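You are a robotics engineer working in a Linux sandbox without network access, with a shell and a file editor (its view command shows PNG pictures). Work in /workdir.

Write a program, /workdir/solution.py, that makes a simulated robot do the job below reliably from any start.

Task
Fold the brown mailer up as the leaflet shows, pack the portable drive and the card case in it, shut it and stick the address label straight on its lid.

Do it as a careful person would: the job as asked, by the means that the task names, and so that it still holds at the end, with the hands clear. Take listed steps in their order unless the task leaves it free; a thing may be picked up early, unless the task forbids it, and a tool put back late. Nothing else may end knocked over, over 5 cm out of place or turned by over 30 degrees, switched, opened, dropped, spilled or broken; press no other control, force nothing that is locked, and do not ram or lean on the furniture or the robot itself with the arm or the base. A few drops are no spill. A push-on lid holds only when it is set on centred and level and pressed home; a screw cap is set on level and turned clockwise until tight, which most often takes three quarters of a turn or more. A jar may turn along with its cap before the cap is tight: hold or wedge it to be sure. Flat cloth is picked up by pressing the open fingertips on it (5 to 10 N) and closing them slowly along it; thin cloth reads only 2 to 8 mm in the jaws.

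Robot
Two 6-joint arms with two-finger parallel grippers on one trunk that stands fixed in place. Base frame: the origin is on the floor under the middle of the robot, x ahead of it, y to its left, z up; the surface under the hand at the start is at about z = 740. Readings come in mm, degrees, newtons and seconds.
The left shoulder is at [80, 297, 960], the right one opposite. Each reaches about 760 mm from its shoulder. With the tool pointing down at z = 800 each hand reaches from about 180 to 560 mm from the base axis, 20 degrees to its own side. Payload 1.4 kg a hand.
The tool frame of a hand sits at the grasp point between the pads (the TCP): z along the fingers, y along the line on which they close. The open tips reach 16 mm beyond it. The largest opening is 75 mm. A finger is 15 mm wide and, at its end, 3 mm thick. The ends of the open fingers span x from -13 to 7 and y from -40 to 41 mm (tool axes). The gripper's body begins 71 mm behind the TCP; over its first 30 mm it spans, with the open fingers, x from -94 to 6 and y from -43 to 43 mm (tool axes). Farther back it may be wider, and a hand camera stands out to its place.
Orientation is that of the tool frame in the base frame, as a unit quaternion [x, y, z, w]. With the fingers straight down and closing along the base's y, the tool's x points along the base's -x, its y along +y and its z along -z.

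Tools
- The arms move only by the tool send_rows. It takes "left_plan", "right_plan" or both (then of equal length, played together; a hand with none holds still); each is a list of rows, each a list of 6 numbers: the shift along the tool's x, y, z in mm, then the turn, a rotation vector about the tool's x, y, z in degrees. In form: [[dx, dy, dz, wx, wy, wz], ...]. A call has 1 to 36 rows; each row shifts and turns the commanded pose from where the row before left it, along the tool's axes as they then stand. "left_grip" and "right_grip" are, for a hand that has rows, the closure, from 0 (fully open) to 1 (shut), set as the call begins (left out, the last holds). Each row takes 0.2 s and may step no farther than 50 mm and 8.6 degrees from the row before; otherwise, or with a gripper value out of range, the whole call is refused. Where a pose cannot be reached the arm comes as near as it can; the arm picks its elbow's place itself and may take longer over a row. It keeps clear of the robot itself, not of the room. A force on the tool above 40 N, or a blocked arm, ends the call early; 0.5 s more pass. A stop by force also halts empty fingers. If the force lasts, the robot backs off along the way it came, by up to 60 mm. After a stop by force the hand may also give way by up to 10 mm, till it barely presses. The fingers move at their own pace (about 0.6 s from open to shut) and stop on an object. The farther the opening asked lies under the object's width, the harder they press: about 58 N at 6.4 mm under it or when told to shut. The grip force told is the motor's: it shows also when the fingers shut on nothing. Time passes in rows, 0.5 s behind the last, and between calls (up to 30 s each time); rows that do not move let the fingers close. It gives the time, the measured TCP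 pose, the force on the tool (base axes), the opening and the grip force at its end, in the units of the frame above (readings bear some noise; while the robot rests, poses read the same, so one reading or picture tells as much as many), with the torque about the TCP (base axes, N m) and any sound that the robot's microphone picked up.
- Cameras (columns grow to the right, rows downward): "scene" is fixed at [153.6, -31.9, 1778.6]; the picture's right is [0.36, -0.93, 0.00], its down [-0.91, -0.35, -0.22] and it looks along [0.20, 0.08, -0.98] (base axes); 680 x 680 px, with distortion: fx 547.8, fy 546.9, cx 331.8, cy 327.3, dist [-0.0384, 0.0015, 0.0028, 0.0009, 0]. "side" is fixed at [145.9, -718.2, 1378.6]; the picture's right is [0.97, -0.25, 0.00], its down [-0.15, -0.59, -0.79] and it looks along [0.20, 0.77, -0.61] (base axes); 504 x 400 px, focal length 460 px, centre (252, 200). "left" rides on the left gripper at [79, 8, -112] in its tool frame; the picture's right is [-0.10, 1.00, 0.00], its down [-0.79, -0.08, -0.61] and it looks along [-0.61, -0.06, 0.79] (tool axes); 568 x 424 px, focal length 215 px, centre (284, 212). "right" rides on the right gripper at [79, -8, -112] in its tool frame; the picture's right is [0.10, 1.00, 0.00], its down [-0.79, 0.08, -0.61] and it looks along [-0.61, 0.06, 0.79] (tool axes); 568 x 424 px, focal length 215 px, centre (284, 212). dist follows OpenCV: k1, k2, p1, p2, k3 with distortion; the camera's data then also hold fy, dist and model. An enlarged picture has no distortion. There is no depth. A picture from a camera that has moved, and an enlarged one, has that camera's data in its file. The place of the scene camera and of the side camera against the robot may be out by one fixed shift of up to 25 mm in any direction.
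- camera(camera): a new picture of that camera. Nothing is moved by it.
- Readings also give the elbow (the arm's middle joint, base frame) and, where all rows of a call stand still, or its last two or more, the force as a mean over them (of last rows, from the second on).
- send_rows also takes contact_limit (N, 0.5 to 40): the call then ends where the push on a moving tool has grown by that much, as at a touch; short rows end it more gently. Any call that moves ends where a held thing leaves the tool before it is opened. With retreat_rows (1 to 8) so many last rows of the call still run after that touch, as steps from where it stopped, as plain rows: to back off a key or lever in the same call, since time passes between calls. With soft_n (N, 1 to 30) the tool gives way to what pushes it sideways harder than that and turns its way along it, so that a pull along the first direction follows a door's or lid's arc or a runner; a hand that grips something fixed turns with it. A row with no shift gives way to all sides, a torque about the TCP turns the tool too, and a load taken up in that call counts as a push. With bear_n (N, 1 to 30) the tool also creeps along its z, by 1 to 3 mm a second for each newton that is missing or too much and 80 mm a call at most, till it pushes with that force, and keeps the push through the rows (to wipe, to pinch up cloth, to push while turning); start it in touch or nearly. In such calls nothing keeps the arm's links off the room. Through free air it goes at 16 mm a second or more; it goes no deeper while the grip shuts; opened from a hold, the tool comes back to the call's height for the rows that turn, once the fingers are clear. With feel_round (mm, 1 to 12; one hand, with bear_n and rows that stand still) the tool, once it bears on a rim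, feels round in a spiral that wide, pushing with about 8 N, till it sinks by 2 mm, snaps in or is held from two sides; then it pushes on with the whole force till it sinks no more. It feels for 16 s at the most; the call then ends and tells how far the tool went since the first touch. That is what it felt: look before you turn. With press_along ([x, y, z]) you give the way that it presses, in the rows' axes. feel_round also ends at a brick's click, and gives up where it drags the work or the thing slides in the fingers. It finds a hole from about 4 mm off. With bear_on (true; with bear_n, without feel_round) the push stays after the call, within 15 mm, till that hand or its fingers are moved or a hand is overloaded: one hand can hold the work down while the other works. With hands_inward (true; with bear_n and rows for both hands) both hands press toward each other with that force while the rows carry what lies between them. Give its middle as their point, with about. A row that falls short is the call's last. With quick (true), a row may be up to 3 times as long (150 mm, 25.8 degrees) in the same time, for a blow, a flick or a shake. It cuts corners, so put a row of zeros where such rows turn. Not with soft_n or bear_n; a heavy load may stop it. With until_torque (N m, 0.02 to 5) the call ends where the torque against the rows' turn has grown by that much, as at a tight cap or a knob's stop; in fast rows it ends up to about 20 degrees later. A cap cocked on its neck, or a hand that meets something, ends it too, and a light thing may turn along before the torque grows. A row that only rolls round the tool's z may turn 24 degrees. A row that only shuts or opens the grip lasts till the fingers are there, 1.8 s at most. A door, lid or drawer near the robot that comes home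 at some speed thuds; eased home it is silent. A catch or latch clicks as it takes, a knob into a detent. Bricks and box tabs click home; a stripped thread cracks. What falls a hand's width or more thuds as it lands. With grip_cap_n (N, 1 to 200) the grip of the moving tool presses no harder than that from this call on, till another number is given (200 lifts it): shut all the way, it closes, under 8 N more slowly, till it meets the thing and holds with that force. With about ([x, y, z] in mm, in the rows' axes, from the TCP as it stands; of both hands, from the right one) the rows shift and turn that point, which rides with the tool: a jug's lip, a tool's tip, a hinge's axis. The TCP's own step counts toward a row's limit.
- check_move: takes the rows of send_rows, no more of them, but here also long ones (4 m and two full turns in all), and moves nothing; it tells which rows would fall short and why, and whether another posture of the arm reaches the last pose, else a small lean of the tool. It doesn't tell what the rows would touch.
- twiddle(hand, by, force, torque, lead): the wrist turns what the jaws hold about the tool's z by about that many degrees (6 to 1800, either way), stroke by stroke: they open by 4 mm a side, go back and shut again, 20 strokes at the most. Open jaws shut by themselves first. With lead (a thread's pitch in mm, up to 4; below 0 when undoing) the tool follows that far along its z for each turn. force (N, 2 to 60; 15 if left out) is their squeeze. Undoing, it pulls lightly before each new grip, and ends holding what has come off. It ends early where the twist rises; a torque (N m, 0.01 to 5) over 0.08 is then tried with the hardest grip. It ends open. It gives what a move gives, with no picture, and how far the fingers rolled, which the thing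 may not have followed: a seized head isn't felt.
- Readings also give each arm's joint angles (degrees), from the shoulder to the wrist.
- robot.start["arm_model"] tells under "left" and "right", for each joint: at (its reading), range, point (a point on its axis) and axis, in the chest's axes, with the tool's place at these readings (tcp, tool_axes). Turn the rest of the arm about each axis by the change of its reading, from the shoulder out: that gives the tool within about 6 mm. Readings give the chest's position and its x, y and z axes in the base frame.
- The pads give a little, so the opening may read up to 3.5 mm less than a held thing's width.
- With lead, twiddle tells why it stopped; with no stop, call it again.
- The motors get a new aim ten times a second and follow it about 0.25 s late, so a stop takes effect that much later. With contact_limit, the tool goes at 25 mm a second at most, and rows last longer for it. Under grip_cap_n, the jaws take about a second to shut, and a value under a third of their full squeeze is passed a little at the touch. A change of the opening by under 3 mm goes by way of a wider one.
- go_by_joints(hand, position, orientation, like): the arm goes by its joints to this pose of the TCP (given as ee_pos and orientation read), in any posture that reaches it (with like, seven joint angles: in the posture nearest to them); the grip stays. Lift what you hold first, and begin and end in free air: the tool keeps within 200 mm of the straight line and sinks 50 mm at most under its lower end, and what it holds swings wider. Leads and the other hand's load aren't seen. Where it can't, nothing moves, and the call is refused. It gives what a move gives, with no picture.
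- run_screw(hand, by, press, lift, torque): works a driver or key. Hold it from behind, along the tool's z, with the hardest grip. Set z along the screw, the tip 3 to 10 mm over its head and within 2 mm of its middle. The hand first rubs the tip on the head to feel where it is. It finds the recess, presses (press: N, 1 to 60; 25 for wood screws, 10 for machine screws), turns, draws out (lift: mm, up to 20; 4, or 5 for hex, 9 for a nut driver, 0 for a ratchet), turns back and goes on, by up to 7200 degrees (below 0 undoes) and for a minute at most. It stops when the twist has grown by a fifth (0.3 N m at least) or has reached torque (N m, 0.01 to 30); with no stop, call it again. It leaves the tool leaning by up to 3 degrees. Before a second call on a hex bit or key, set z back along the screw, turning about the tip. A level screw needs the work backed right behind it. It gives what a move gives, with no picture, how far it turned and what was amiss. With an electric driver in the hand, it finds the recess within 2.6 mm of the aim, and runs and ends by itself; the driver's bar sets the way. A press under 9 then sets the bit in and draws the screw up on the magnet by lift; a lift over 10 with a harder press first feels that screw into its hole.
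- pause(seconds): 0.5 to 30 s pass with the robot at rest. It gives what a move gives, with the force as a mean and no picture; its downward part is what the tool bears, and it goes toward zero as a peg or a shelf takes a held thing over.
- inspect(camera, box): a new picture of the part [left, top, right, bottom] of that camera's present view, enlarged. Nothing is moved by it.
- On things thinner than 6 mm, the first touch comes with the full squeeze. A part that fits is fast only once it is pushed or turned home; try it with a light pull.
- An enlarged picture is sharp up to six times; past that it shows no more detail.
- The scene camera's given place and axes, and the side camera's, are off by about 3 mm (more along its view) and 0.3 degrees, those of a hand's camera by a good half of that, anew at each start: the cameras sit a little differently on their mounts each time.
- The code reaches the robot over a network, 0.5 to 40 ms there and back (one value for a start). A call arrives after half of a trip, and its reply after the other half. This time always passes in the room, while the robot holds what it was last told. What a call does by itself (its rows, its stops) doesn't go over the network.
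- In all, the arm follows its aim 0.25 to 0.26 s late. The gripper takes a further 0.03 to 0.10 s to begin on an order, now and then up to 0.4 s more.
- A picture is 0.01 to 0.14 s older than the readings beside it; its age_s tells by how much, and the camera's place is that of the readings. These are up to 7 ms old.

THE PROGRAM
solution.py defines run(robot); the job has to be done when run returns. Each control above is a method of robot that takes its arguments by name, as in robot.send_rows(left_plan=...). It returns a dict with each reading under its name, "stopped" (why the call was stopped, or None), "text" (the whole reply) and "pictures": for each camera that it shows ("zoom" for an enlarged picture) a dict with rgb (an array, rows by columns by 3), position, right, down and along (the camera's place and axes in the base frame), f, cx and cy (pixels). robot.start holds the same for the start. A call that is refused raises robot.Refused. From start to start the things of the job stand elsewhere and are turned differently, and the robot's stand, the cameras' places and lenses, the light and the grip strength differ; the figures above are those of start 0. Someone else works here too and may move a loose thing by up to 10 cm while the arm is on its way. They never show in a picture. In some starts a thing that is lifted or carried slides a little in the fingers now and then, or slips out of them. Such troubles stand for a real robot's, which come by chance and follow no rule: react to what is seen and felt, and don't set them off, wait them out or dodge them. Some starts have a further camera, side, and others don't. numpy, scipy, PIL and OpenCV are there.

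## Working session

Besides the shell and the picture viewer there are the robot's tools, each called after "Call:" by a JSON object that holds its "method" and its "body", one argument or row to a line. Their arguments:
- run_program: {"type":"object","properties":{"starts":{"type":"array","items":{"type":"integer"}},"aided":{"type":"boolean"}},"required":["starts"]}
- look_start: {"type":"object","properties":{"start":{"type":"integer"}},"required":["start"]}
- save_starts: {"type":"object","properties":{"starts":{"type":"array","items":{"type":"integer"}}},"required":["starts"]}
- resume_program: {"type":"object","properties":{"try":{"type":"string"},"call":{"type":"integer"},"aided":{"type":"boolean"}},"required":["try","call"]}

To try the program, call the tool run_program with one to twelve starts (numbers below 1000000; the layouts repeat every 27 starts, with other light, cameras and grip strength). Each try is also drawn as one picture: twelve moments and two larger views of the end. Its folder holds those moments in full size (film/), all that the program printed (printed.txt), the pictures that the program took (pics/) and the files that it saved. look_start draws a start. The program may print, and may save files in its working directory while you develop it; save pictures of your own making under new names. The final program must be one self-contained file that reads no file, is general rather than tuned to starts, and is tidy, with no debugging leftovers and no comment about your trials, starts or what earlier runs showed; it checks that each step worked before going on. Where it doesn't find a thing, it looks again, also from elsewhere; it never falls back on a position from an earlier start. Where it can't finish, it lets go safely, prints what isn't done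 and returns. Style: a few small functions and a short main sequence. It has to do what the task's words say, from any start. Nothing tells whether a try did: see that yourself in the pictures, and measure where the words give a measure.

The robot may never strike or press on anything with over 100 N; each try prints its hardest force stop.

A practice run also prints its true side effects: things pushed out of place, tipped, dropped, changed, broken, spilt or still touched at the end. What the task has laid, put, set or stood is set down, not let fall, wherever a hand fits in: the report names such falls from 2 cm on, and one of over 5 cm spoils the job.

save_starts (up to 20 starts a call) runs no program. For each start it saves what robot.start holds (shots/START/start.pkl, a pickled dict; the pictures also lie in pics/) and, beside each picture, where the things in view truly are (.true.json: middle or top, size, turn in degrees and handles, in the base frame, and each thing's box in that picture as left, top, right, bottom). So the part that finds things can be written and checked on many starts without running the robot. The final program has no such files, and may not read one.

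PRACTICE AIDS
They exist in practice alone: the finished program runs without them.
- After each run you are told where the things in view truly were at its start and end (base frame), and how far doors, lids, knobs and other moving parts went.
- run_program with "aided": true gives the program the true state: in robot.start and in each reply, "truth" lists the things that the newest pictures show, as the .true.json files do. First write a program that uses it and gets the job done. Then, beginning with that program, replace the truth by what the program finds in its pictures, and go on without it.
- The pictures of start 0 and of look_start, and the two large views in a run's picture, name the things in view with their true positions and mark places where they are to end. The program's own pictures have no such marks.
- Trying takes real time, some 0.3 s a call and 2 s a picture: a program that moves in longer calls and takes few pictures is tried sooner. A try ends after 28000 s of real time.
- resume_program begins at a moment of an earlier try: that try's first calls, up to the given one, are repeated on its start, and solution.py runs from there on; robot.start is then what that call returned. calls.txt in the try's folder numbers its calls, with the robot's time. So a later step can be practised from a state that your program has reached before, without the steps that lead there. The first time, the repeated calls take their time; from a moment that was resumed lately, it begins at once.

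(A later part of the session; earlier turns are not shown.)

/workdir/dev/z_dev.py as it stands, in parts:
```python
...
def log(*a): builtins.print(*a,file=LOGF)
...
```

```bash
cd /workdir; cat > lg.sh <<'E'
#!/bin/bash
# lg.sh RUN START [from] [to]
grep -v -E "survey/calibrate|  [0-9]+ short|touched short|at edge| push [0-9]|towed [0-9r]" runs/$1_start$2/log.txt | awk -v a=${3:-0} -v b=${4:-99999} '{n=$1+0; if($1=="TXT"||$1=="F")n=$2+0; if(n>0)c=n; if(c>=a&&c<=b)print}' | cut -c1-170
E
chmod +x lg.sh; for s in 12 3 25; do echo "--- $s"; grep -v "survey/calibrate" runs/080_start$s/log.txt | awk '/== 2/{p=1} p' | head -50 | cut -c1-150; done
```

```text
--- 12
== 2 raising the front and back walls 91 t=104 real 147 cpu 10
109 towed 0 l at -4 128 2 -90 0 20 lag 1 20 -6 F -2 -4 9 w 0.0
109 towed r at 13 151 3 -90 -1 12 lag -7 -12 -5 F 2 3 6 w 0.1
115 towed 5 l at -0 142 1 -89 4 14 lag 20 -9 -4 F -3 1 8 w 0.0
115 towed r at 1 138 2 -92 -4 18 lag -23 13 -6 F 1 -3 11 w 0.1
124 look lift_wing/bring q0.99 box 388 -94 4 err 6 0 -0  
135 look lift_wing/hold_down q0.98 box 391 -93 4 err 6 -0 -0  
145   touched short -0.2 -6.2 -0.0 F -2 2 7 other 1 -0 18
146   at edge short 2.8 5.3 -1.0 F 3 8 8 other 0 5 17
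147   0 short 2.0 5.6 -1.4 F -3 10 3 other -0 4 18
148   2 short 1.7 5.7 -0.3 F -2 9 -0 other -1 5 18
149   4 short 1.7 5.7 1.0 F 3 6 0 other -1 5 19
150   7 short 1.5 6.0 0.1 F 4 6 -1 other -0 5 18
151   12 short 1.8 5.4 1.5 F -0 9 -1 other -1 5 18
152   20 short 2.9 32.4 -7.7 F -3 1 0 other -1 6 18
162   touched short 0.1 -6.4 -0.0 F -1 1 5 other -1 1 17
163   at edge short 3.2 5.7 -0.9 F -0 10 5 other -1 4 18
164   0 short 2.1 5.6 -1.6 F -1 10 4 other -0 5 17
165   2 short 1.8 5.5 -0.3 F 1 8 2 other -0 4 18
166   4 short 1.7 5.6 1.1 F -0 9 -1 other -1 4 18
167   7 short 1.7 5.7 -0.4 F -1 8 -1 other -0 5 17
168   12 short 1.5 5.4 1.2 F 0 8 -1 other -1 5 18
169   20 short 0.6 34.1 -11.6 F -3 1 2 other -0 4 17
179   touched short -0.1 -5.4 -0.0 F -1 0 6 other -0 -0 16
180   at edge short 3.0 5.6 -0.7 F -2 10 7 other -1 4 20
181   0 short 1.7 5.8 -2.1 F -3 10 0 other -1 6 20
182   2 short 1.7 5.6 -0.2 F 0 8 1 other -1 4 20
183   4 short 1.7 5.6 1.0 F 3 8 -0 other -1 5 19
184   7 short 1.6 5.7 -0.8 F -1 9 -0 other -2 4 19
185   12 short 1.7 5.5 0.1 F 1 8 -1 other -1 4 20
186   20 short 3.0 30.6 -7.8 F 1 -1 -1 other -2 6 20
194 look raise_walls/tip_front q0.98 box 392 -93 4 err 7 0 -0  
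205 look lift_wing/hold_down q0.98 box 394 -92 4 err 6 -0 -0  
215   touched short 2.7 -5.0 0.0 F -0 1 7 other 0 -1 16
216   at edge short 6.0 6.5 -0.6 F 1 8 8 other -3 4 16
217   0 short 4.9 6.3 -1.8 F 2 8 2 other -1 4 16
218   2 short 4.8 6.2 -0.3 F 2 7 2 other -2 4 16
219   4 short 4.6 6.3 1.0 F -0 8 -1 other -1 3 17
220   7 short 4.3 6.3 -0.0 F -1 9 -1 other -2 4 17
221   12 short 4.4 5.8 1.3 F -0 8 0 other -1 4 16
222   20 short 4.7 5.1 2.7 F 0 10 -1 other -0 4 17
223   30 short 4.0 36.5 -11.5 F -2 -0 -1 other -1 5 16
233   touched short 2.0 -5.7 0.0 F 1 1 5 other 0 -1 15
234   at edge short 5.8 6.2 -0.4 F -3 11 6 other -1 3 14
235   0 short 4.4 6.4 -1.5 F -2 10 1 other -1 4 15
236   2 short 4.3 6.4 -0.2 F 4 8 0 other -1 3 16
237   4 short 4.1 6.4 0.6 F 1 8 -1 other -1 3 15
238   7 short 4.3 6.5 -0.4 F -2 9 1 other 0 4 15
239   12 short 4.2 6.1 0.9 F 0 7 -0 other 1 3 15
240   20 short 4.7 11.7 -1.0 F 1 1 -2 other -0 3 16
--- 3
== 2 raising the front and back walls 85 t=88 real 125 cpu 9
104 towed 1 l at -0 139 -1 -92 -6 18 lag -28 16 -7 F 3 -1 7 w 0.0
104 towed r at -3 139 3 -90 -1 12 lag 0 -8 -3 F -1 3 6 w 0.1
110 towed 5 l at -4 142 -1 -91 -5 15 lag -19 4 -6 F 2 3 11 w 0.0
110 towed r at 1 138 3 -88 4 15 lag 22 2 -3 F -2 -0 10 w 0.1
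119 look lift_wing/bring q0.98 box 387 -100 -2 err -4 -3 -0  
128 look lift_wing/hold_down q0.98 box 389 -100 -2 err -3 -3 -0  
138   touched short -0.1 -5.9 -0.0 F -2 0 2 other -2 1 19
139   at edge short 3.5 8.1 -0.4 F 1 8 7 other -2 4 18
140   0 short 2.5 8.4 -1.5 F -2 9 2 other -2 4 18
141   2 short 2.3 8.4 0.0 F -1 9 1 other -2 4 19
142   4 short 2.1 8.3 1.0 F -2 9 -1 other -2 5 18
143   7 short 2.2 8.6 0.7 F 4 7 0 other -2 5 18
144   12 short 2.1 8.6 1.1 F 2 8 -0 other -2 5 19
145   20 short 3.7 34.8 -7.3 F 0 0 -1 other -2 5 19
155   touched short -0.3 -6.2 -0.0 F 1 1 5 other -2 0 19
156   at edge short 3.0 8.4 -0.1 F -2 9 7 other -2 5 18
157   0 short 2.4 8.9 -1.4 F 0 7 4 other -2 4 18
158   2 short 1.6 8.6 -0.3 F 2 6 1 other -3 4 19
159   4 short 1.6 8.5 1.3 F -2 8 -0 other -2 5 19
160   7 short 2.1 8.7 0.0 F -3 9 0 other -2 5 19
161   12 short 1.8 8.0 3.0 F 1 8 -0 other -0 5 18
162   20 short 1.5 34.8 -8.3 F 2 -2 -1 other -2 6 18
172   touched short -0.4 -6.5 0.0 F 1 -1 5 other -3 -0 22
173   at edge short 3.9 8.3 0.1 F -5 10 6 other -1 5 18
174   0 short 2.8 8.6 -1.1 F -4 9 2 other -2 5 19
175   2 short 2.7 8.6 0.1 F -2 8 0 other -1 5 20
176   4 short 2.7 8.5 2.0 F -2 9 1 other -2 5 19
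177   7 short 2.1 8.3 1.7 F 2 7 -1 other -1 4 19
178   12 short 2.2 7.4 2.6 F -5 8 -1 other -0 5 19
179   20 short 4.1 31.5 -3.7 F -1 0 -0 other -0 6 19
187 look raise_walls/tip_front q0.99 box 389 -100 -2 err -3 -3 -0  
197 look lift_wing/hold_down q0.98 box 391 -99 -2 err -4 -3 -0  
207   touched short -0.7 -6.2 -0.0 F -0 0 5 other -2 -0 21
208   at edge short 2.7 8.6 -0.2 F -2 9 6 other -1 5 19
209   0 short 1.7 8.8 -1.0 F -5 9 2 other -3 5 21
210   2 short 1.6 8.9 -0.3 F 0 8 1 other -1 5 20
211   4 short 1.6 8.8 1.2 F -2 9 -1 other -3 5 20
212   7 short 1.3 9.1 1.8 F -1 8 -0 other -2 5 20
213   12 short 1.3 8.1 2.3 F 4 6 -1 other -1 5 19
214   20 short 3.1 29.8 -5.1 F -5 1 1 other -1 4 18
224   touched short 1.2 -6.1 0.0 F -4 1 4 other -3 1 20
225   at edge short 3.7 8.4 -0.8 F 1 8 9 other -2 5 20
226   0 short 3.0 8.9 -1.6 F -5 11 4 other -2 5 18
227   2 short 2.7 9.0 -0.9 F 5 7 3 other -3 4 19
228   4 short 2.6 8.6 1.1 F -3 9 1 other -1 5 20
229   7 short 2.3 8.5 2.2 F -2 7 -1 other -2 5 19
230   12 short 2.1 7.9 2.9 F 1 7 -1 other -2 5 20
231   20 short 2.2 7.0 4.7 F -1 8 -1 other -2 5 19
232   30 short 2.9 34.0 -5.8 F -0 0 1 other -1 5 20
--- 25
== 2 raising the front and back walls 130 t=146 real 209 cpu 18
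147 towed 0 l at 66 141 -0 -89 4 17 lag 15 5 -4 F -5 0 10 w 0.0
147 towed r at 93 137 5 -91 -3 16 lag -12 5 -4 F 3 0 5 w 0.0
151 towed 3 l at 85 141 -2 -88 3 12 lag 16 -13 -2 F -5 4 9 w 0.0
151 towed r at 83 138 5 -91 -1 17 lag -7 10 -4 F -0 -3 10 w 0.0
160 look lift_wing/bring q0.98 box 306 -88 2 err 2 -2 0  
169 look lift_wing/hold_down q0.95 box 309 -87 2 err 2 -2 -1  
179   touched short 0.1 -5.3 0.0 F -3 1 3 other -1 1 21
180   at edge short 2.5 7.0 -0.5 F -3 10 7 other -1 5 19
181   0 short 1.6 7.0 -1.3 F -3 9 4 other -0 5 19
182   2 short 1.6 7.3 0.0 F 2 8 2 other -1 6 19
183   4 short 1.4 7.2 1.2 F 2 7 -0 other -2 6 21
184   7 short 1.0 7.3 1.0 F 4 8 -1 other -1 5 20
185   12 short 1.3 6.9 2.2 F 1 8 -1 other -1 5 20
186   20 short 0.6 28.4 -5.6 F 0 -0 -0 other -1 5 18
196   touched short -0.4 -5.5 0.0 F 0 -0 1 other -3 2 22
197   at edge short 2.4 7.2 -0.5 F 1 9 8 other -0 4 17
198   0 short 1.3 7.3 -1.0 F -3 10 4 other 0 4 17
199   2 short 1.3 7.0 0.3 F 2 7 -0 other -0 4 17
200   4 short 1.2 7.1 1.7 F 2 7 -1 other -1 4 17
201   7 short 1.0 7.3 1.5 F -1 9 -1 other -0 4 18
202   12 short 1.3 7.0 1.1 F 2 8 -1 other 1 3 17
203   20 short 1.3 27.6 -4.7 F -0 -0 -1 other 1 4 15
213   touched short -1.1 -4.7 -0.0 F -0 1 2 other -1 1 19
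214   at edge short 2.0 6.8 -0.4 F -3 10 6 other -1 4 20
215   0 short 0.8 7.4 -0.8 F -2 11 2 other 1 5 19
216   2 short 0.7 7.4 0.2 F 2 7 0 other -1 5 20
217   4 short 0.7 7.0 1.2 F 2 7 -1 other -1 5 19
218   7 short 0.2 7.3 1.3 F -1 9 -1 other -1 5 19
219   12 short 0.4 6.6 2.3 F -2 9 -1 other -1 4 19
220   20 short 1.0 26.4 -4.7 F 0 -0 -1 other -1 5 18
228 look raise_walls/tip_front q0.98 box 308 -87 2 err 1 -2 -1  
236 look lift_wing/hold_down q0.95 box 309 -87 2 err 1 -2 -1  
246   touched short 3.2 -5.3 0.1 F -1 1 4 other -1 0 19
247   at edge short 4.8 6.8 -0.7 F -1 8 10 other -0 4 15
248   0 short 4.1 7.6 -1.0 F -2 9 6 other -1 4 16
249   2 short 4.2 8.0 0.1 F 0 9 3 other -1 4 18
250   4 short 4.0 7.7 2.0 F -1 9 1 other -1 5 18
251   7 short 3.7 7.6 2.9 F 1 7 -1 other -2 5 17
252   12 short 3.5 7.1 3.8 F 1 7 -1 other -1 5 17
253   20 short 3.4 5.9 4.2 F 0 8 -1 other -0 4 17
254   30 short 3.9 33.1 -6.2 F 0 0 -1 other -1 5 17
264   touched short 2.9 -5.5 0.0 F -3 2 8 other -1 0 17
265   at edge short 5.2 7.1 -0.2 F -1 11 10 other -0 4 15
266   0 short 4.4 7.5 -1.1 F -4 11 7 other -0 5 15
267   2 short 4.3 7.5 0.2 F 1 9 5 other -0 5 16
268   4 short 4.1 7.7 1.7 F 1 8 2 other -1 4 16
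269   7 short 3.8 7.8 3.0 F -1 10 -1 other -0 3 15
270   12 short 3.7 7.4 4.2 F -0 8 -1 other -0 4 14
271   20 short 3.7 5.9 4.6 F 1 9 -1 other -0 6 14
```

```bash
cd /workdir && for s in 0 7 9 14 19 22 17 12 3 25; do echo "--- $s"; awk '/== 2/{p=1} /tipped/{p=0} p' runs/080_start$s/log.txt | grep -E "at edge|[0-9] short|look raise_walls|look lift_wing/hold" | awk '/at edge/{printf "\n edge y%s z%s F%s:", $6,$7,$10; next} /look/{printf "\n  %s", $0; next} {printf " [%s y%.0f z%.0f F%s,%s]", $2,$5,$6,$9,$10}' | sed -e 's/ \[0 [^]]*\]//; s/ \[2 [^]]*\]//; s/ \[4 [^]]*\]//' | cut -c1-190 | head -9; echo; done
```

```text
--- 0

  195 look lift_wing/hold_down q0.98 box 323 -22 -1 err 1 0 -0  
 edge y5.5 z-0.3 F8: [7 y6 z2 F9,-1] [12 y5 z2 F8,-1] [20 y4 z4 F9,-1] [30 y4 z2 F10,3] [40 y28 z-5 F-1,-2]
  221 look raise_walls/tip_front q0.99 box 323 -21 -1 err 2 1 -0  
  231 look lift_wing/hold_down q0.98 box 325 -21 -1 err 1 0 -0 wL=11 
 edge y7.8 z-0.6 F9: [7 y8 z1 F8,0] [12 y9 z1 F8,2] [20 y10 z1 F8,2] [30 y24 z-4 F4,0]
 edge y9.9 z-0.2 F10:
 edge y10.3 z-0.7 F9:
  284 look raise_walls/tip_front q0.98 box 325 -21 -1 err 1 0 -0   [10 y1 z0 F-0.2,1.2] [22 y1 z0 F-0.4,-0.0] [35 y1 z0 F0.3,-0.8] [48 y1 z0 F-0.0,-1.6] [60 y2 z0 F-0.5,-1.8]

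--- 7

  182 look lift_wing/hold_down q0.93 box 271 -26 3 err -6 1 1  
 edge y1.3 z0.7 F15: [7 y6 z3 F9,-2] [12 y6 z4 F9,-1] [20 y5 z4 F8,-2] [30 y4 z4 F9,-0] [40 y3 z3 F10,4] [50 y31 z-4 F2,0]
  207 look raise_walls/tip_front q0.95 box 272 -26 3 err -5 1 1 wL=12 
  216 look lift_wing/hold_down q0.96 box 273 -26 3 err -5 0 -0  
 edge y7.6 z-0.9 F9: [7 y8 z1 F9,2] [12 y9 z1 F8,1] [20 y9 z1 F8,2] [30 y11 z0 F8,2] [40 y14 z-1 F5,3]
  241 look raise_walls/tip_front q0.97 box 273 -26 3 err -6 0 -0 wL=23  [10 y1 z0 F-4.2,3.7] [22 y1 z0 F-5.2,2.3] [35 y2 z0 F-4.2,2.9] [48 y2 z0 F-4.4,1.9] [60 y2 z0 F-4.3,1.2]

--- 9

  149 look lift_wing/hold_down q0.98 box 385 34 -0 err 0 0 -0  
 edge y8.0 z0.2 F10: [7 y8 z2 F8,-0] [12 y8 z2 F9,-2] [20 y7 z3 F10,-1] [30 y33 z-4 F1,-0]
 edge y8.6 z-0.5 F10: [7 y9 z2 F9,-0] [12 y8 z2 F8,0] [20 y9 z0 F9,1] [30 y8 z1 F8,1] [40 y28 z-4 F2,0]
  194 look raise_walls/tip_front q0.98 box 385 34 -0 err 0 0 -0   [10 y1 z0 F-0.5,0.2] [22 y1 z0 F-1.3,-0.3] [35 y2 z0 F-0.9,0.4] [48 y2 z0 F-1.1,0.0] [60 y3 z0 F0.3,-0.6]

--- 14

  183 look lift_wing/hold_down q0.98 box 420 -83 1 err -7 1 1  
 edge y8.3 z-0.3 F10: [7 y9 z0 F11,1] [12 y8 z3 F9,-1] [20 y7 z4 F9,-1] [30 y7 z2 F9,1] [40 y36 z-8 F1,-0]
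  209 look raise_walls/tip_front q0.98 box 419 -83 1 err -7 1 1 wL=10 
  220 look lift_wing/hold_down q0.98 box 421 -82 1 err -7 2 -0  
 edge y10.1 z-0.4 F10: [7 y11 z-3 F9,2] [12 y11 z-1 F7,1] [20 y12 z-2 F4,1] [30 y18 z-5 F5,3]
 edge y12.4 z-1.5 F6: [7 y24 z-8 F3,3]
 edge y12.3 z-0.9 F7: [7 y25 z-8 F6,3]
  276 look raise_walls/tip_front q0.98 box 422 -82 1 err -7 2 1 wL=21  [10 y1 z0 F-1.2,-0.4] [22 y1 z0 F-1.6,-0.4] [35 y2 z0 F-1.4,-0.4] [48 y2 z0 F-1.8,-1.2] [60 y2 z0 F-1.6,-0.7]

--- 19

  136 look lift_wing/hold_down q0.99 box 366 -4 1 err -15 0 -0  
 edge y5.0 z0.4 F12: [7 y5 z3 F8,-1] [12 y5 z5 F10,-2] [20 y4 z5 F10,0] [30 y2 z5 F9,2] [40 y2 z3 F10,4] [50 y2 z3 F11,6]
  162 look raise_walls/tip_front q0.98 box 367 -3 1 err -15 1 -0   [10 y1 z0 F-4.9,-0.9] [22 y1 z0 F-5.3,-1.5] [35 y2 z0 F-4.8,-1.4] [48 y2 z0 F-6.1,-2.4] [60 y3 z0 F-5.9,-2.8]

--- 22

  155 look lift_wing/hold_down q0.98 box 330 -65 1 err 1 4 0  
 edge y6.3 z-0.4 F10: [7 y7 z1 F8,-2] [12 y6 z2 F8,-1] [20 y6 z2 F7,-1] [30 y4 z3 F9,2] [40 y29 z-6 F-0,-0]
  182 look raise_walls/tip_front q0.98 box 330 -65 1 err 1 4 0  
  193 look lift_wing/hold_down q0.98 box 334 -64 1 err 0 3 0 wL=10 
 edge y8.7 z-0.4 F10: [7 y9 z0 F8,1] [12 y9 z0 F7,-0] [20 y10 z1 F8,1] [30 y14 z-1 F8,2]
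 edge y10.0 z-0.6 F10: [7 y11 z-0 F8,1] [12 y17 z-3 F4,0]
 edge y10.2 z-0.5 F9: [7 y12 z-1 F9,1] [12 y17 z-1 F5,1]
  251 look raise_walls/tip_front q0.98 box 334 -64 1 err 0 3 0   [10 y1 z0 F-0.9,1.3] [22 y1 z0 F-0.4,0.6] [35 y1 z0 F0.2,0.0] [48 y2 z0 F-0.3,-0.6] [60 y2 z0 F-0.3,-0.5]

--- 17

  296 look lift_wing/hold_down q0.98 box 333 -38 3 err -1 1 -0  
 edge y12.9 z-1.3 F8:
 edge y12.8 z-1.1 F8:
 edge y13.1 z-1.3 F7:
  340 look raise_walls/tip_front q0.98 box 333 -38 3 err -1 1 -0  
  348 look lift_wing/hold_down q0.99 box 335 -37 3 err -0 1 -0  
 edge y12.2 z-0.6 F9: [7 y13 z3 F6,-1]
 edge y11.8 z-1.3 F6: [7 y13 z2 F8,0]

--- 12

  135 look lift_wing/hold_down q0.98 box 391 -93 4 err 6 -0 -0  
 edge y5.3 z-1.0 F8: [7 y6 z0 F6,-1] [12 y5 z2 F9,-1] [20 y32 z-8 F1,0]
 edge y5.7 z-0.9 F10: [7 y6 z-0 F8,-1] [12 y5 z1 F8,-1] [20 y34 z-12 F1,2]
 edge y5.6 z-0.7 F10: [7 y6 z-1 F9,-0] [12 y6 z0 F8,-1] [20 y31 z-8 F-1,-1]
  194 look raise_walls/tip_front q0.98 box 392 -93 4 err 7 0 -0  
  205 look lift_wing/hold_down q0.98 box 394 -92 4 err 6 -0 -0  
 edge y6.5 z-0.6 F8: [7 y6 z-0 F9,-1] [12 y6 z1 F8,0] [20 y5 z3 F10,-1] [30 y36 z-12 F-0,-1]
 edge y6.2 z-0.4 F11: [7 y6 z-0 F9,1] [12 y6 z1 F7,-0] [20 y12 z-1 F1,-2] [30 y36 z-10 F0,-1]

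--- 3

  128 look lift_wing/hold_down q0.98 box 389 -100 -2 err -3 -3 -0  
 edge y8.1 z-0.4 F8: [7 y9 z1 F7,0] [12 y9 z1 F8,-0] [20 y35 z-7 F0,-1]
 edge y8.4 z-0.1 F9: [7 y9 z0 F9,0] [12 y8 z3 F8,-0] [20 y35 z-8 F-2,-1]
 edge y8.3 z0.1 F10: [7 y8 z2 F7,-1] [12 y7 z3 F8,-1] [20 y32 z-4 F0,-0]
  187 look raise_walls/tip_front q0.99 box 389 -100 -2 err -3 -3 -0  
  197 look lift_wing/hold_down q0.98 box 391 -99 -2 err -4 -3 -0  
 edge y8.6 z-0.2 F9: [7 y9 z2 F8,-0] [12 y8 z2 F6,-1] [20 y30 z-5 F1,1]
 edge y8.4 z-0.8 F8: [7 y8 z2 F7,-1] [12 y8 z3 F7,-1] [20 y7 z5 F8,-1] [30 y34 z-6 F0,1]

--- 25

  169 look lift_wing/hold_down q0.95 box 309 -87 2 err 2 -2 -1  
 edge y7.0 z-0.5 F10: [7 y7 z1 F8,-1] [12 y7 z2 F8,-1] [20 y28 z-6 F-0,-0]
 edge y7.2 z-0.5 F9: [7 y7 z2 F9,-1] [12 y7 z1 F8,-1] [20 y28 z-5 F-0,-1]
 edge y6.8 z-0.4 F10: [7 y7 z1 F9,-1] [12 y7 z2 F9,-1] [20 y26 z-5 F-0,-1]
  228 look raise_walls/tip_front q0.98 box 308 -87 2 err 1 -2 -1  
  236 look lift_wing/hold_down q0.95 box 309 -87 2 err 1 -2 -1  
 edge y6.8 z-0.7 F8: [7 y8 z3 F7,-1] [12 y7 z4 F7,-1] [20 y6 z4 F8,-1] [30 y33 z-6 F0,-1]
 edge y7.1 z-0.2 F11: [7 y8 z3 F10,-1] [12 y7 z4 F8,-1] [20 y6 z5 F9,-1] [30 y34 z-6 F0,0]
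```

```bash
cd /workdir && for s in 0 14 17 19 25; do echo "--- $s"; grep -E "^[0-9]+ (card case|drive)|>>" runs/080_start$s/log.txt | cut -c1-120 | head -42; done
```

```text
--- 0
36 drive 1 0.88 [404.7 315.4  84. ] true ([406.0, 312.0, 749.0], -96.0)
38 card case 1 0.81 [208.  291.3  37. ] true ([206.0, 290.0, 748.0], -143.0)
40 drive goal 32.00 [580. 289.   0.] true ([406.0, 312.0, 749.0], -96.0)
42 drive 1 0.73 [404.1 312.1  84. ] true ([406.0, 312.0, 749.0], -96.0)
44 drive 1 0.67 [404.1 310.8  84. ] true ([406.0, 312.0, 749.0], -96.0)
59 drive 1 0.79 [582.  286.3  -1. ] true ([582.0, 284.0, 749.0], 179.0)
61 drive 1 0.65 [581.4 285.6  -1. ] true ([582.0, 284.0, 749.0], 179.0)
61 card case goal 32.66 [570. 369.   0.] true ([206.0, 290.0, 748.0], -143.0)
63 card case 1 0.94 [204.  288.7  37. ] true ([206.0, 290.0, 748.0], -143.0)
65 card case 1 0.95 [204.  289.4  37. ] true ([206.0, 290.0, 748.0], -143.0)
79 card case 1 0.61 [339.3 292.6   0. ] true ([339.0, 292.0, 751.0], -180.0)
81 card case 1 0.58 [340.7 293.3   1. ] true ([339.0, 292.0, 751.0], -180.0)
81 card case goal 32.66 [570. 369.   0.] true ([339.0, 292.0, 751.0], -180.0)
83 card case 1 0.59 [340.8 293.3   0. ] true ([339.0, 292.0, 751.0], -180.0)
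85 card case 1 0.56 [340.2 293.3   0. ] true ([339.0, 292.0, 751.0], -180.0)
>> set_aside: stopped in row 16 (left hand): the held thing left the tool; the commanded pose is now the measured one
94 card case goal 32.66 [570. 369.   0.] true ([537.0, 356.0, 748.0], 178.0)
96 card case 1 0.00 [204.7 253.8  54. ] true ([537.0, 356.0, 748.0], 178.0)
98 card case 1 0.69 [536. 358.  -3.] true ([537.0, 356.0, 748.0], 178.0)
100 card case 1 0.71 [536.  358.7  -2. ] true ([537.0, 356.0, 748.0], 178.0)
115 card case 1 0.79 [573.3 369.    0. ] true ([573.0, 366.0, 748.0], 180.0)
117 card case 1 0.77 [572.6 370.3   0. ] true ([573.0, 366.0, 748.0], 180.0)
880 drive 1 0.71 [582.1 286.2  -1. ] true ([582.0, 284.0, 749.0], 179.0)
882 drive 1 0.65 [581.5 287.6  -1. ] true ([582.0, 284.0, 749.0], 179.0)
897 drive in box 0.65 [409.8 -41.   -2.2] true ([406.0, -43.0, 752.0], -179.0)
900 card case 1 0.79 [573.3 369.   -1. ] true ([573.0, 366.0, 748.0], 180.0)
902 card case 1 0.71 [572.7 367.7   0. ] true ([573.0, 366.0, 748.0], 180.0)
918 card case in box 0.40 [407.1  17.2   0.8] true ([404.0, 16.0, 751.0], -180.0)
920 card case in box 0.24 [422.5  17.2  -0.2] true ([404.0, 16.0, 751.0], -180.0)
926 card case 1 0.18 [405.4  10.    3. ] true ([404.0, 16.0, 751.0], -180.0)
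927 card case scene 0.14 [405.3   6.    0. ] true ([404.0, 16.0, 751.0], -180.0)
929 card case 1 0.42 [404.   12.6   0. ] true ([404.0, 16.0, 751.0], -180.0)
930 card case scene 0.14 [405.3   6.    0. ] true ([404.0, 16.0, 751.0], -180.0)
932 card case 1 0.78 [407.4  16.6   2. ] true ([404.0, 16.0, 751.0], -180.0)
935 card case 1 0.15 [410.9  17.9   0. ] true ([404.0, 16.0, 751.0], -180.0)
937 card case 1 0.18 [406.    6.6   0. ] true ([404.0, 16.0, 751.0], -180.0)
938 card case scene 0.15 [405.3   6.    0. ] true ([404.0, 16.0, 751.0], -180.0)
940 card case 1 0.42 [404.   13.3   1. ] true ([404.0, 16.0, 751.0], -180.0)
941 card case scene 0.15 [405.3   6.    0. ] true ([404.0, 16.0, 751.0], -180.0)
943 card case 1 0.78 [407.3  17.3   1. ] true ([404.0, 16.0, 751.0], -180.0)
945 card case 1 0.08 [410.1  16.8  -1. ] true ([404.0, 16.0, 751.0], -180.0)
947 card case 1 0.25 [402.  24.   3.] true ([400.0, 32.0, 751.0], -179.0)
--- 14
36 drive 1 0.84 [454.7 264.6  18. ] true ([465.0, 260.0, 749.0], 18.0)
38 card case 1 0.43 [660.  208.7 -54. ] true ([666.0, 205.0, 748.0], -58.0)
39 card case scene 0.86 [658.  205.3 -57. ] true ([666.0, 205.0, 748.0], -58.0)
42 card case goal 27.21 [570. 253.   0.] true ([666.0, 205.0, 748.0], -58.0)
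44 card case 1 0.59 [660.  209.3 -57. ] true ([666.0, 205.0, 748.0], -58.0)
46 card case 1 0.39 [659.4 212.5 -57. ] true ([666.0, 205.0, 748.0], -58.0)
48 card case 1 0.12 [648.5 207.9  61. ] true ([666.0, 205.0, 748.0], -58.0)
49 card case scene 0.86 [658.  205.3 -57. ] true ([666.0, 205.0, 748.0], -58.0)
51 card case 1 0.78 [664. 208. -57.] true ([666.0, 205.0, 748.0], -58.0)
53 card case 1 0.32 [659.4 213.2 -58. ] true ([666.0, 205.0, 748.0], -58.0)
55 card case 1 0.14 [639.5 210.5  78. ] true ([666.0, 205.0, 748.0], -58.0)
56 card case scene 0.86 [658.  205.3 -57. ] true ([666.0, 205.0, 748.0], -58.0)
58 card case 1 0.77 [663.3 206.6 -57. ] true ([666.0, 205.0, 748.0], -58.0)
60 card case 1 0.34 [660.  211.8 -58. ] true ([666.0, 205.0, 748.0], -58.0)
62 card case 1 0.33 [ 653.4  208.6 -106. ] true ([666.0, 205.0, 748.0], -58.0)
63 card case scene 0.86 [658.  205.3 -57. ] true ([666.0, 205.0, 748.0], -58.0)
65 card case 1 0.40 [658.7 209.8 -58. ] true ([666.0, 205.0, 748.0], -58.0)
67 card case 1 0.11 [648.5 209.3  65. ] true ([666.0, 205.0, 748.0], -58.0)
68 card case scene 0.86 [658.  205.3 -57. ] true ([666.0, 205.0, 748.0], -58.0)
70 card case 1 0.35 [659.4 211.2 -58. ] true ([666.0, 205.0, 748.0], -58.0)
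72 card case 1 0.30 [ 652.6  208.7 -111. ] true ([666.0, 205.0, 748.0], -58.0)
73 card case scene 0.86 [658.  205.3 -57. ] true ([666.0, 205.0, 748.0], -58.0)
>> set_aside: the card case is not where it was seen
77 drive goal 23.00 [570. 283.   0.] true ([465.0, 260.0, 749.0], 18.0)
79 drive 1 0.70 [455.4 262.6  18. ] true ([465.0, 260.0, 749.0], 18.0)
81 drive 1 0.63 [455.5 261.2  18. ] true ([465.0, 260.0, 749.0], 18.0)
96 drive 1 0.60 [569.4 285.    0. ] true ([579.0, 280.0, 749.0], 0.0)
98 drive 1 0.56 [569.5 285.    0. ] true ([579.0, 280.0, 749.0], 0.0)
98 card case goal 22.00 [640. 213.   0.] true ([666.0, 205.0, 748.0], -58.0)
100 card case 1 0.58 [660.  209.2 -57. ] true ([666.0, 205.0, 748.0], -58.0)
102 card case 1 0.30 [658.  213.8 -57. ] true ([666.0, 205.0, 748.0], -58.0)
104 card case 1 0.07 [650.5 208.5  59. ] true ([666.0, 205.0, 748.0], -58.0)
105 card case scene 0.86 [658.  205.3 -57. ] true ([666.0, 205.0, 748.0], -58.0)
107 card case 1 0.74 [662.  208.6 -57. ] true ([666.0, 205.0, 748.0], -58.0)
126 card case 1 0.55 [641.4 216.3   0. ] true ([651.0, 211.0, 748.0], -1.0)
128 card case 1 0.51 [640.8 216.3   0. ] true ([651.0, 211.0, 748.0], -1.0)
768 drive 1 0.58 [568.9 282.3   0. ] true ([579.0, 280.0, 749.0], 0.0)
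770 drive 1 0.57 [569.7 281.6   0. ] true ([579.0, 280.0, 749.0], 0.0)
786 drive in box 0.65 [412.6 -56.1  -1.3] true ([417.0, -58.0, 752.0], 1.0)
789 card case 1 0.51 [640.9 215.6   0. ] true ([651.0, 211.0, 748.0], -1.0)
791 card case 1 0.50 [641.  215.6   0. ] true ([651.0, 211.0, 748.0], -1.0)
806 card case in box 0.35 [408.9   8.    1.7] true ([415.0, 7.0, 751.0], 1.0)
--- 17
37 drive 1 0.67 [288.  267.3  34. ] true ([297.0, 257.0, 749.0], 34.0)
39 card case 1 0.27 [497.3 165.4  61. ] true ([523.0, 148.0, 748.0], 61.0)
40 card case scene 0.77 [522.  145.3  61. ] true ([523.0, 148.0, 748.0], 61.0)
42 card case goal 32.00 [570. 274.   0.] true ([523.0, 148.0, 748.0], 61.0)
44 card case 1 0.61 [523.4 144.   60. ] true ([517.0, 156.0, 749.0], 61.0)
46 card case 1 0.51 [490.8 196.8  64. ] true ([485.0, 203.0, 748.0], 65.0)
48 card case 1 0.48 [486.2 195.6  64. ] true ([485.0, 203.0, 748.0], 65.0)
66 card case 1 0.37 [558.  277.3   1. ] true ([571.0, 285.0, 748.0], 0.0)
68 card case 1 0.36 [544. 292.   3.] true ([571.0, 285.0, 748.0], 0.0)
69 card case scene 0.72 [570.7 282.    0. ] true ([571.0, 285.0, 748.0], 0.0)
71 card case 1 0.28 [555.3 280.    0. ] true ([571.0, 285.0, 748.0], 0.0)
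73 card case 1 0.37 [544. 294.   2.] true ([571.0, 285.0, 748.0], 0.0)
74 card case scene 0.72 [570.7 282.    0. ] true ([571.0, 285.0, 748.0], 0.0)
76 card case 1 0.39 [556.7 280.    0. ] true ([571.0, 285.0, 748.0], 0.0)
78 card case 1 0.36 [544.  292.7   2. ] true ([571.0, 285.0, 748.0], 0.0)
79 card case scene 0.72 [570.7 282.    0. ] true ([571.0, 285.0, 748.0], 0.0)
81 card case 1 0.24 [554.  277.9   2. ] true ([571.0, 285.0, 748.0], 0.0)
83 card case 1 0.38 [544.  293.3   3. ] true ([571.0, 285.0, 748.0], 0.0)
84 card case scene 0.72 [570.7 282.    0. ] true ([571.0, 285.0, 748.0], 0.0)
86 card case 1 0.38 [556.7 280.    0. ] true ([571.0, 285.0, 748.0], 0.0)
88 card case 1 0.35 [544.  292.7   3. ] true ([571.0, 285.0, 748.0], 0.0)
89 card case scene 0.71 [570.7 282.    0. ] true ([571.0, 285.0, 748.0], 0.0)
91 card case 1 0.27 [555.3 280.   -3. ] true ([571.0, 285.0, 748.0], 0.0)
93 card case 1 0.34 [545.4 292.    3. ] true ([571.0, 285.0, 748.0], 0.0)
94 card case scene 0.72 [570.7 282.    0. ] true ([571.0, 285.0, 748.0], 0.0)
96 card case 1 0.36 [556.7 280.    1. ] true ([571.0, 285.0, 748.0], 0.0)
98 card case 1 0.36 [544.  292.7   2. ] true ([571.0, 285.0, 748.0], 0.0)
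99 card case scene 0.72 [570.7 282.    0. ] true ([571.0, 285.0, 748.0], 0.0)
101 card case 1 0.31 [554.7 280.    0. ] true ([571.0, 285.0, 748.0], 0.0)
103 card case 1 0.36 [544.7 292.    3. ] true ([571.0, 285.0, 748.0], 0.0)
104 card case scene 0.72 [570.7 282.    0. ] true ([571.0, 285.0, 748.0], 0.0)
>> set_aside: the card case is not where it was seen
108 drive goal 12.00 [560. 344.   0.] true ([297.0, 257.0, 749.0], 34.0)
110 drive 1 0.44 [284.7 255.3  33. ] true ([297.0, 257.0, 749.0], 34.0)
112 drive 1 0.69 [288.  266.7  34. ] true ([297.0, 257.0, 749.0], 34.0)
114 drive 1 0.39 [291.4 259.4  33. ] true ([297.0, 257.0, 749.0], 34.0)
116 drive 1 0.70 [288.  266.7  34. ] true ([297.0, 257.0, 749.0], 34.0)
118 drive 1 0.43 [292.  259.4  33. ] true ([297.0, 257.0, 749.0], 34.0)
120 drive 1 0.69 [288.  266.7  34. ] true ([297.0, 257.0, 749.0], 34.0)
122 drive 1 0.41 [291.4 259.4  33. ] true ([297.0, 257.0, 749.0], 34.0)
124 drive 1 0.70 [288.  266.7  34. ] true ([297.0, 257.0, 749.0], 34.0)
126 drive 1 0.42 [284.7 255.4  34. ] true ([297.0, 257.0, 749.0], 34.0)
--- 19
38 drive 1 0.83 [498.6 311.3  43. ] true ([513.0, 307.0, 749.0], 43.0)
40 card case 1 0.81 [419.3 207.3  22. ] true ([434.0, 203.0, 748.0], 22.0)
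42 drive goal 24.00 [570. 306.   0.] true ([513.0, 307.0, 749.0], 43.0)
44 drive 1 0.67 [499.3 310.7  43. ] true ([513.0, 307.0, 749.0], 43.0)
46 drive 1 0.63 [498.7 310.7  43. ] true ([513.0, 307.0, 749.0], 43.0)
60 drive 1 0.75 [571.3 306.    1. ] true ([584.0, 300.0, 749.0], 1.0)
62 drive 1 0.58 [570.7 305.3   1. ] true ([584.0, 300.0, 749.0], 1.0)
62 card case goal 25.00 [670. 216.   0.] true ([434.0, 203.0, 748.0], 22.0)
64 card case 1 0.75 [422.  207.3  22. ] true ([434.0, 203.0, 748.0], 22.0)
66 card case 1 0.66 [421.4 206.   22. ] true ([434.0, 203.0, 748.0], 22.0)
82 card case 1 0.64 [671.4 214.7   0. ] true ([685.0, 208.0, 748.0], 0.0)
84 card case 1 0.48 [670.8 214.7   0. ] true ([685.0, 208.0, 748.0], 0.0)
661 drive 1 0.56 [569.5 300.6   1. ] true ([584.0, 300.0, 749.0], 1.0)
663 drive 1 0.55 [569.6 299.9   1. ] true ([584.0, 300.0, 749.0], 1.0)
679 drive in box 0.62 [405.1 -44.5   1.4] true ([423.0, -48.0, 752.0], 1.0)
682 card case 1 0.47 [670.9 210.7   0. ] true ([685.0, 208.0, 748.0], 0.0)
684 card case 1 0.33 [669. 208.   1.] true ([685.0, 208.0, 748.0], 0.0)
686 card case 1 0.21 [694.7 196.7  77. ] true ([685.0, 208.0, 748.0], 0.0)
687 card case scene 0.86 [666.7 206.7   0. ] true ([685.0, 208.0, 748.0], 0.0)
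689 card case 1 0.40 [668.1 208.   -1. ] true ([685.0, 208.0, 748.0], 0.0)
691 card case 1 0.19 [324.  -61.5   7. ] true ([685.0, 208.0, 748.0], 0.0)
692 card case scene 0.85 [666.7 206.7  -1. ] true ([685.0, 208.0, 748.0], 0.0)
694 card case 1 0.34 [668.8 210.    0. ] true ([685.0, 208.0, 748.0], 0.0)
696 card case 1 0.33 [693.9 192.   76. ] true ([685.0, 208.0, 748.0], 0.0)
697 card case scene 0.85 [666.7 206.7  -1. ] true ([685.0, 208.0, 748.0], 0.0)
699 card case 1 0.39 [668.8 208.7  -1. ] true ([685.0, 208.0, 748.0], 0.0)
701 card case 1 0.35 [692.  191.3  82. ] true ([685.0, 208.0, 748.0], 0.0)
702 card case scene 0.85 [666.7 206.7  -1. ] true ([685.0, 208.0, 748.0], 0.0)
704 card case 1 0.34 [668.1 208.7   1. ] true ([685.0, 208.0, 748.0], 0.0)
706 card case 1 0.28 [694.1 195.3  76. ] true ([685.0, 208.0, 748.0], 0.0)
707 card case scene 0.85 [666.7 206.7  -1. ] true ([685.0, 208.0, 748.0], 0.0)
709 card case 1 0.46 [669.5 208.    0. ] true ([685.0, 208.0, 748.0], 0.0)
725 card case in box 0.21 [408.2  15.7   1.4] true ([423.0, 16.0, 751.0], 0.0)
727 card case in box 0.18 [410.9  17.2   0.4] true ([423.0, 16.0, 751.0], 0.0)
733 card case 1 0.15 [324. -56.   3.] true ([423.0, 16.0, 751.0], 0.0)
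734 card case scene 0.20 [408.7  15.3   0. ] true ([423.0, 16.0, 751.0], 0.0)
736 card case 1 0.23 [406.7  12.    0. ] true ([423.0, 16.0, 751.0], 0.0)
737 card case scene 0.25 [408.7  15.3   0. ] true ([423.0, 16.0, 751.0], 0.0)
739 card case 1 0.55 [410.  14.  -1.] true ([423.0, 16.0, 751.0], 0.0)
742 card case 1 0.21 [411.5  18.   -1. ] true ([423.0, 16.0, 751.0], 0.0)
744 card case 1 0.12 [408.  16.   4.] true ([421.0, 23.0, 751.0], 1.0)
745 card case scene 0.22 [406.7  22.7   1. ] true ([421.0, 23.0, 751.0], 1.0)
--- 25
37 drive 1 0.86 [302.  263.3  66. ] true ([305.0, 259.0, 749.0], -114.0)
39 card case 1 0.64 [424. 196. -59.] true ([430.0, 191.0, 748.0], -58.0)
41 card case goal 32.00 [570. 220.   0.] true ([430.0, 191.0, 748.0], -58.0)
43 card case 1 0.51 [430.7 192.6 -58. ] true ([430.0, 191.0, 748.0], -58.0)
45 card case 1 0.53 [431.5 190.5 -58. ] true ([430.0, 191.0, 748.0], -58.0)
61 card case 1 0.53 [570.1 218.7   0. ] true ([573.0, 220.0, 748.0], 0.0)
63 card case 1 0.45 [568.9 218.7   0. ] true ([573.0, 220.0, 748.0], 0.0)
65 card case 1 0.00 [114.5 -61.5 114. ] true ([573.0, 220.0, 748.0], 0.0)
66 card case scene 0.76 [575.3 214.7  -1. ] true ([573.0, 220.0, 748.0], 0.0)
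68 card case 1 0.46 [568.7 218.7  -1. ] true ([573.0, 220.0, 748.0], 0.0)
70 card case 1 0.46 [569.5 220.    0. ] true ([573.0, 220.0, 748.0], 0.0)
70 drive goal 13.00 [560. 290.   0.] true ([305.0, 259.0, 749.0], -114.0)
72 drive 1 0.66 [304.7 255.3  65. ] true ([305.0, 259.0, 749.0], -114.0)
74 drive 1 0.69 [304.7 255.3  65. ] true ([305.0, 259.0, 749.0], -114.0)
90 drive 1 0.48 [557.4 290.    0. ] true ([560.0, 292.0, 749.0], 180.0)
92 drive 1 0.35 [546.  290.7   0. ] true ([560.0, 292.0, 749.0], 180.0)
94 drive 1 0.46 [552. 294.   0.] true ([560.0, 292.0, 749.0], 180.0)
96 drive 1 0.37 [546. 292.   0.] true ([560.0, 292.0, 749.0], 180.0)
98 drive 1 0.45 [554.  294.7   0. ] true ([560.0, 292.0, 749.0], 180.0)
100 drive 1 0.38 [545.9 292.    0. ] true ([560.0, 292.0, 749.0], 180.0)
102 drive 1 0.44 [553.3 294.   -1. ] true ([560.0, 292.0, 749.0], 180.0)
103 drive scene 0.82 [562.7 286.   -1. ] true ([560.0, 292.0, 749.0], 180.0)
105 drive 1 0.41 [548. 290.  -1.] true ([560.0, 292.0, 749.0], 180.0)
107 drive 1 0.43 [552.7 295.3   0. ] true ([560.0, 292.0, 749.0], 180.0)
108 drive scene 0.82 [562.7 286.   -1. ] true ([560.0, 292.0, 749.0], 180.0)
110 drive 1 0.34 [546.7 290.7   0. ] true ([560.0, 292.0, 749.0], 180.0)
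112 drive 1 0.43 [554.  294.7  -1. ] true ([560.0, 292.0, 749.0], 180.0)
113 drive scene 0.82 [562.7 286.   -1. ] true ([560.0, 292.0, 749.0], 180.0)
115 drive 1 0.40 [548.  290.7   0. ] true ([560.0, 292.0, 749.0], 180.0)
117 drive 1 0.46 [553.3 294.    1. ] true ([560.0, 292.0, 749.0], 180.0)
119 drive 1 0.36 [545.9 290.7   0. ] true ([560.0, 292.0, 749.0], 180.0)
121 drive 1 0.44 [551.3 294.    0. ] true ([560.0, 292.0, 749.0], 180.0)
122 drive scene 0.82 [562.7 286.   -1. ] true ([560.0, 292.0, 749.0], 180.0)
>> set_aside: the drive is not where it was seen
>> Not done: raising the front and back walls a crease of the mailer, ('wing', 1), springs back call 438 real 738
```

```bash
cd /workdir && python3 - <<'E'
import cv2,numpy as np,glob
L=[(0,918),(0,920),(14,46),(14,48),(17,66),(17,68),(17,110),(19,684),(19,725),(25,63),(25,92),(25,94)]
ims=[]
for s,n in L:
    im=cv2.imread(glob.glob(f'runs/080_start{s}/r{n:04d}_*')[0]); im=cv2.resize(im,(484,361)); cv2.putText(im,f'{s}:{n}',(5,20),0,.7,(0,0,255),2); ims.append(im)
cv2.imwrite('m.png',np.vstack([np.hstack(ims[i:i+4]) for i in range(0,12,4)]))
E
ls runs/080_start0 | grep -v "^[ro][0-9]\|^ck\|^look"; ls runs/080_start0/pics | head; ls shots/0 shots/0/pics
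```

```text
calls.txt
film
film.png
log.txt
pics
printed.txt
solution.py
000_left.json
000_left.png
000_right.json
000_right.png
000_scene.json
000_scene.png
000_side.json
000_side.png
002_left.json
002_left.png
shots/0:
pics
start.pkl

shots/0/pics:
000_left.json
000_left.png
000_left.true.json
000_right.json
000_right.png
000_right.true.json
000_scene.json
000_scene.png
000_scene.true.json
000_side.json
000_side.png
000_side.true.json
```

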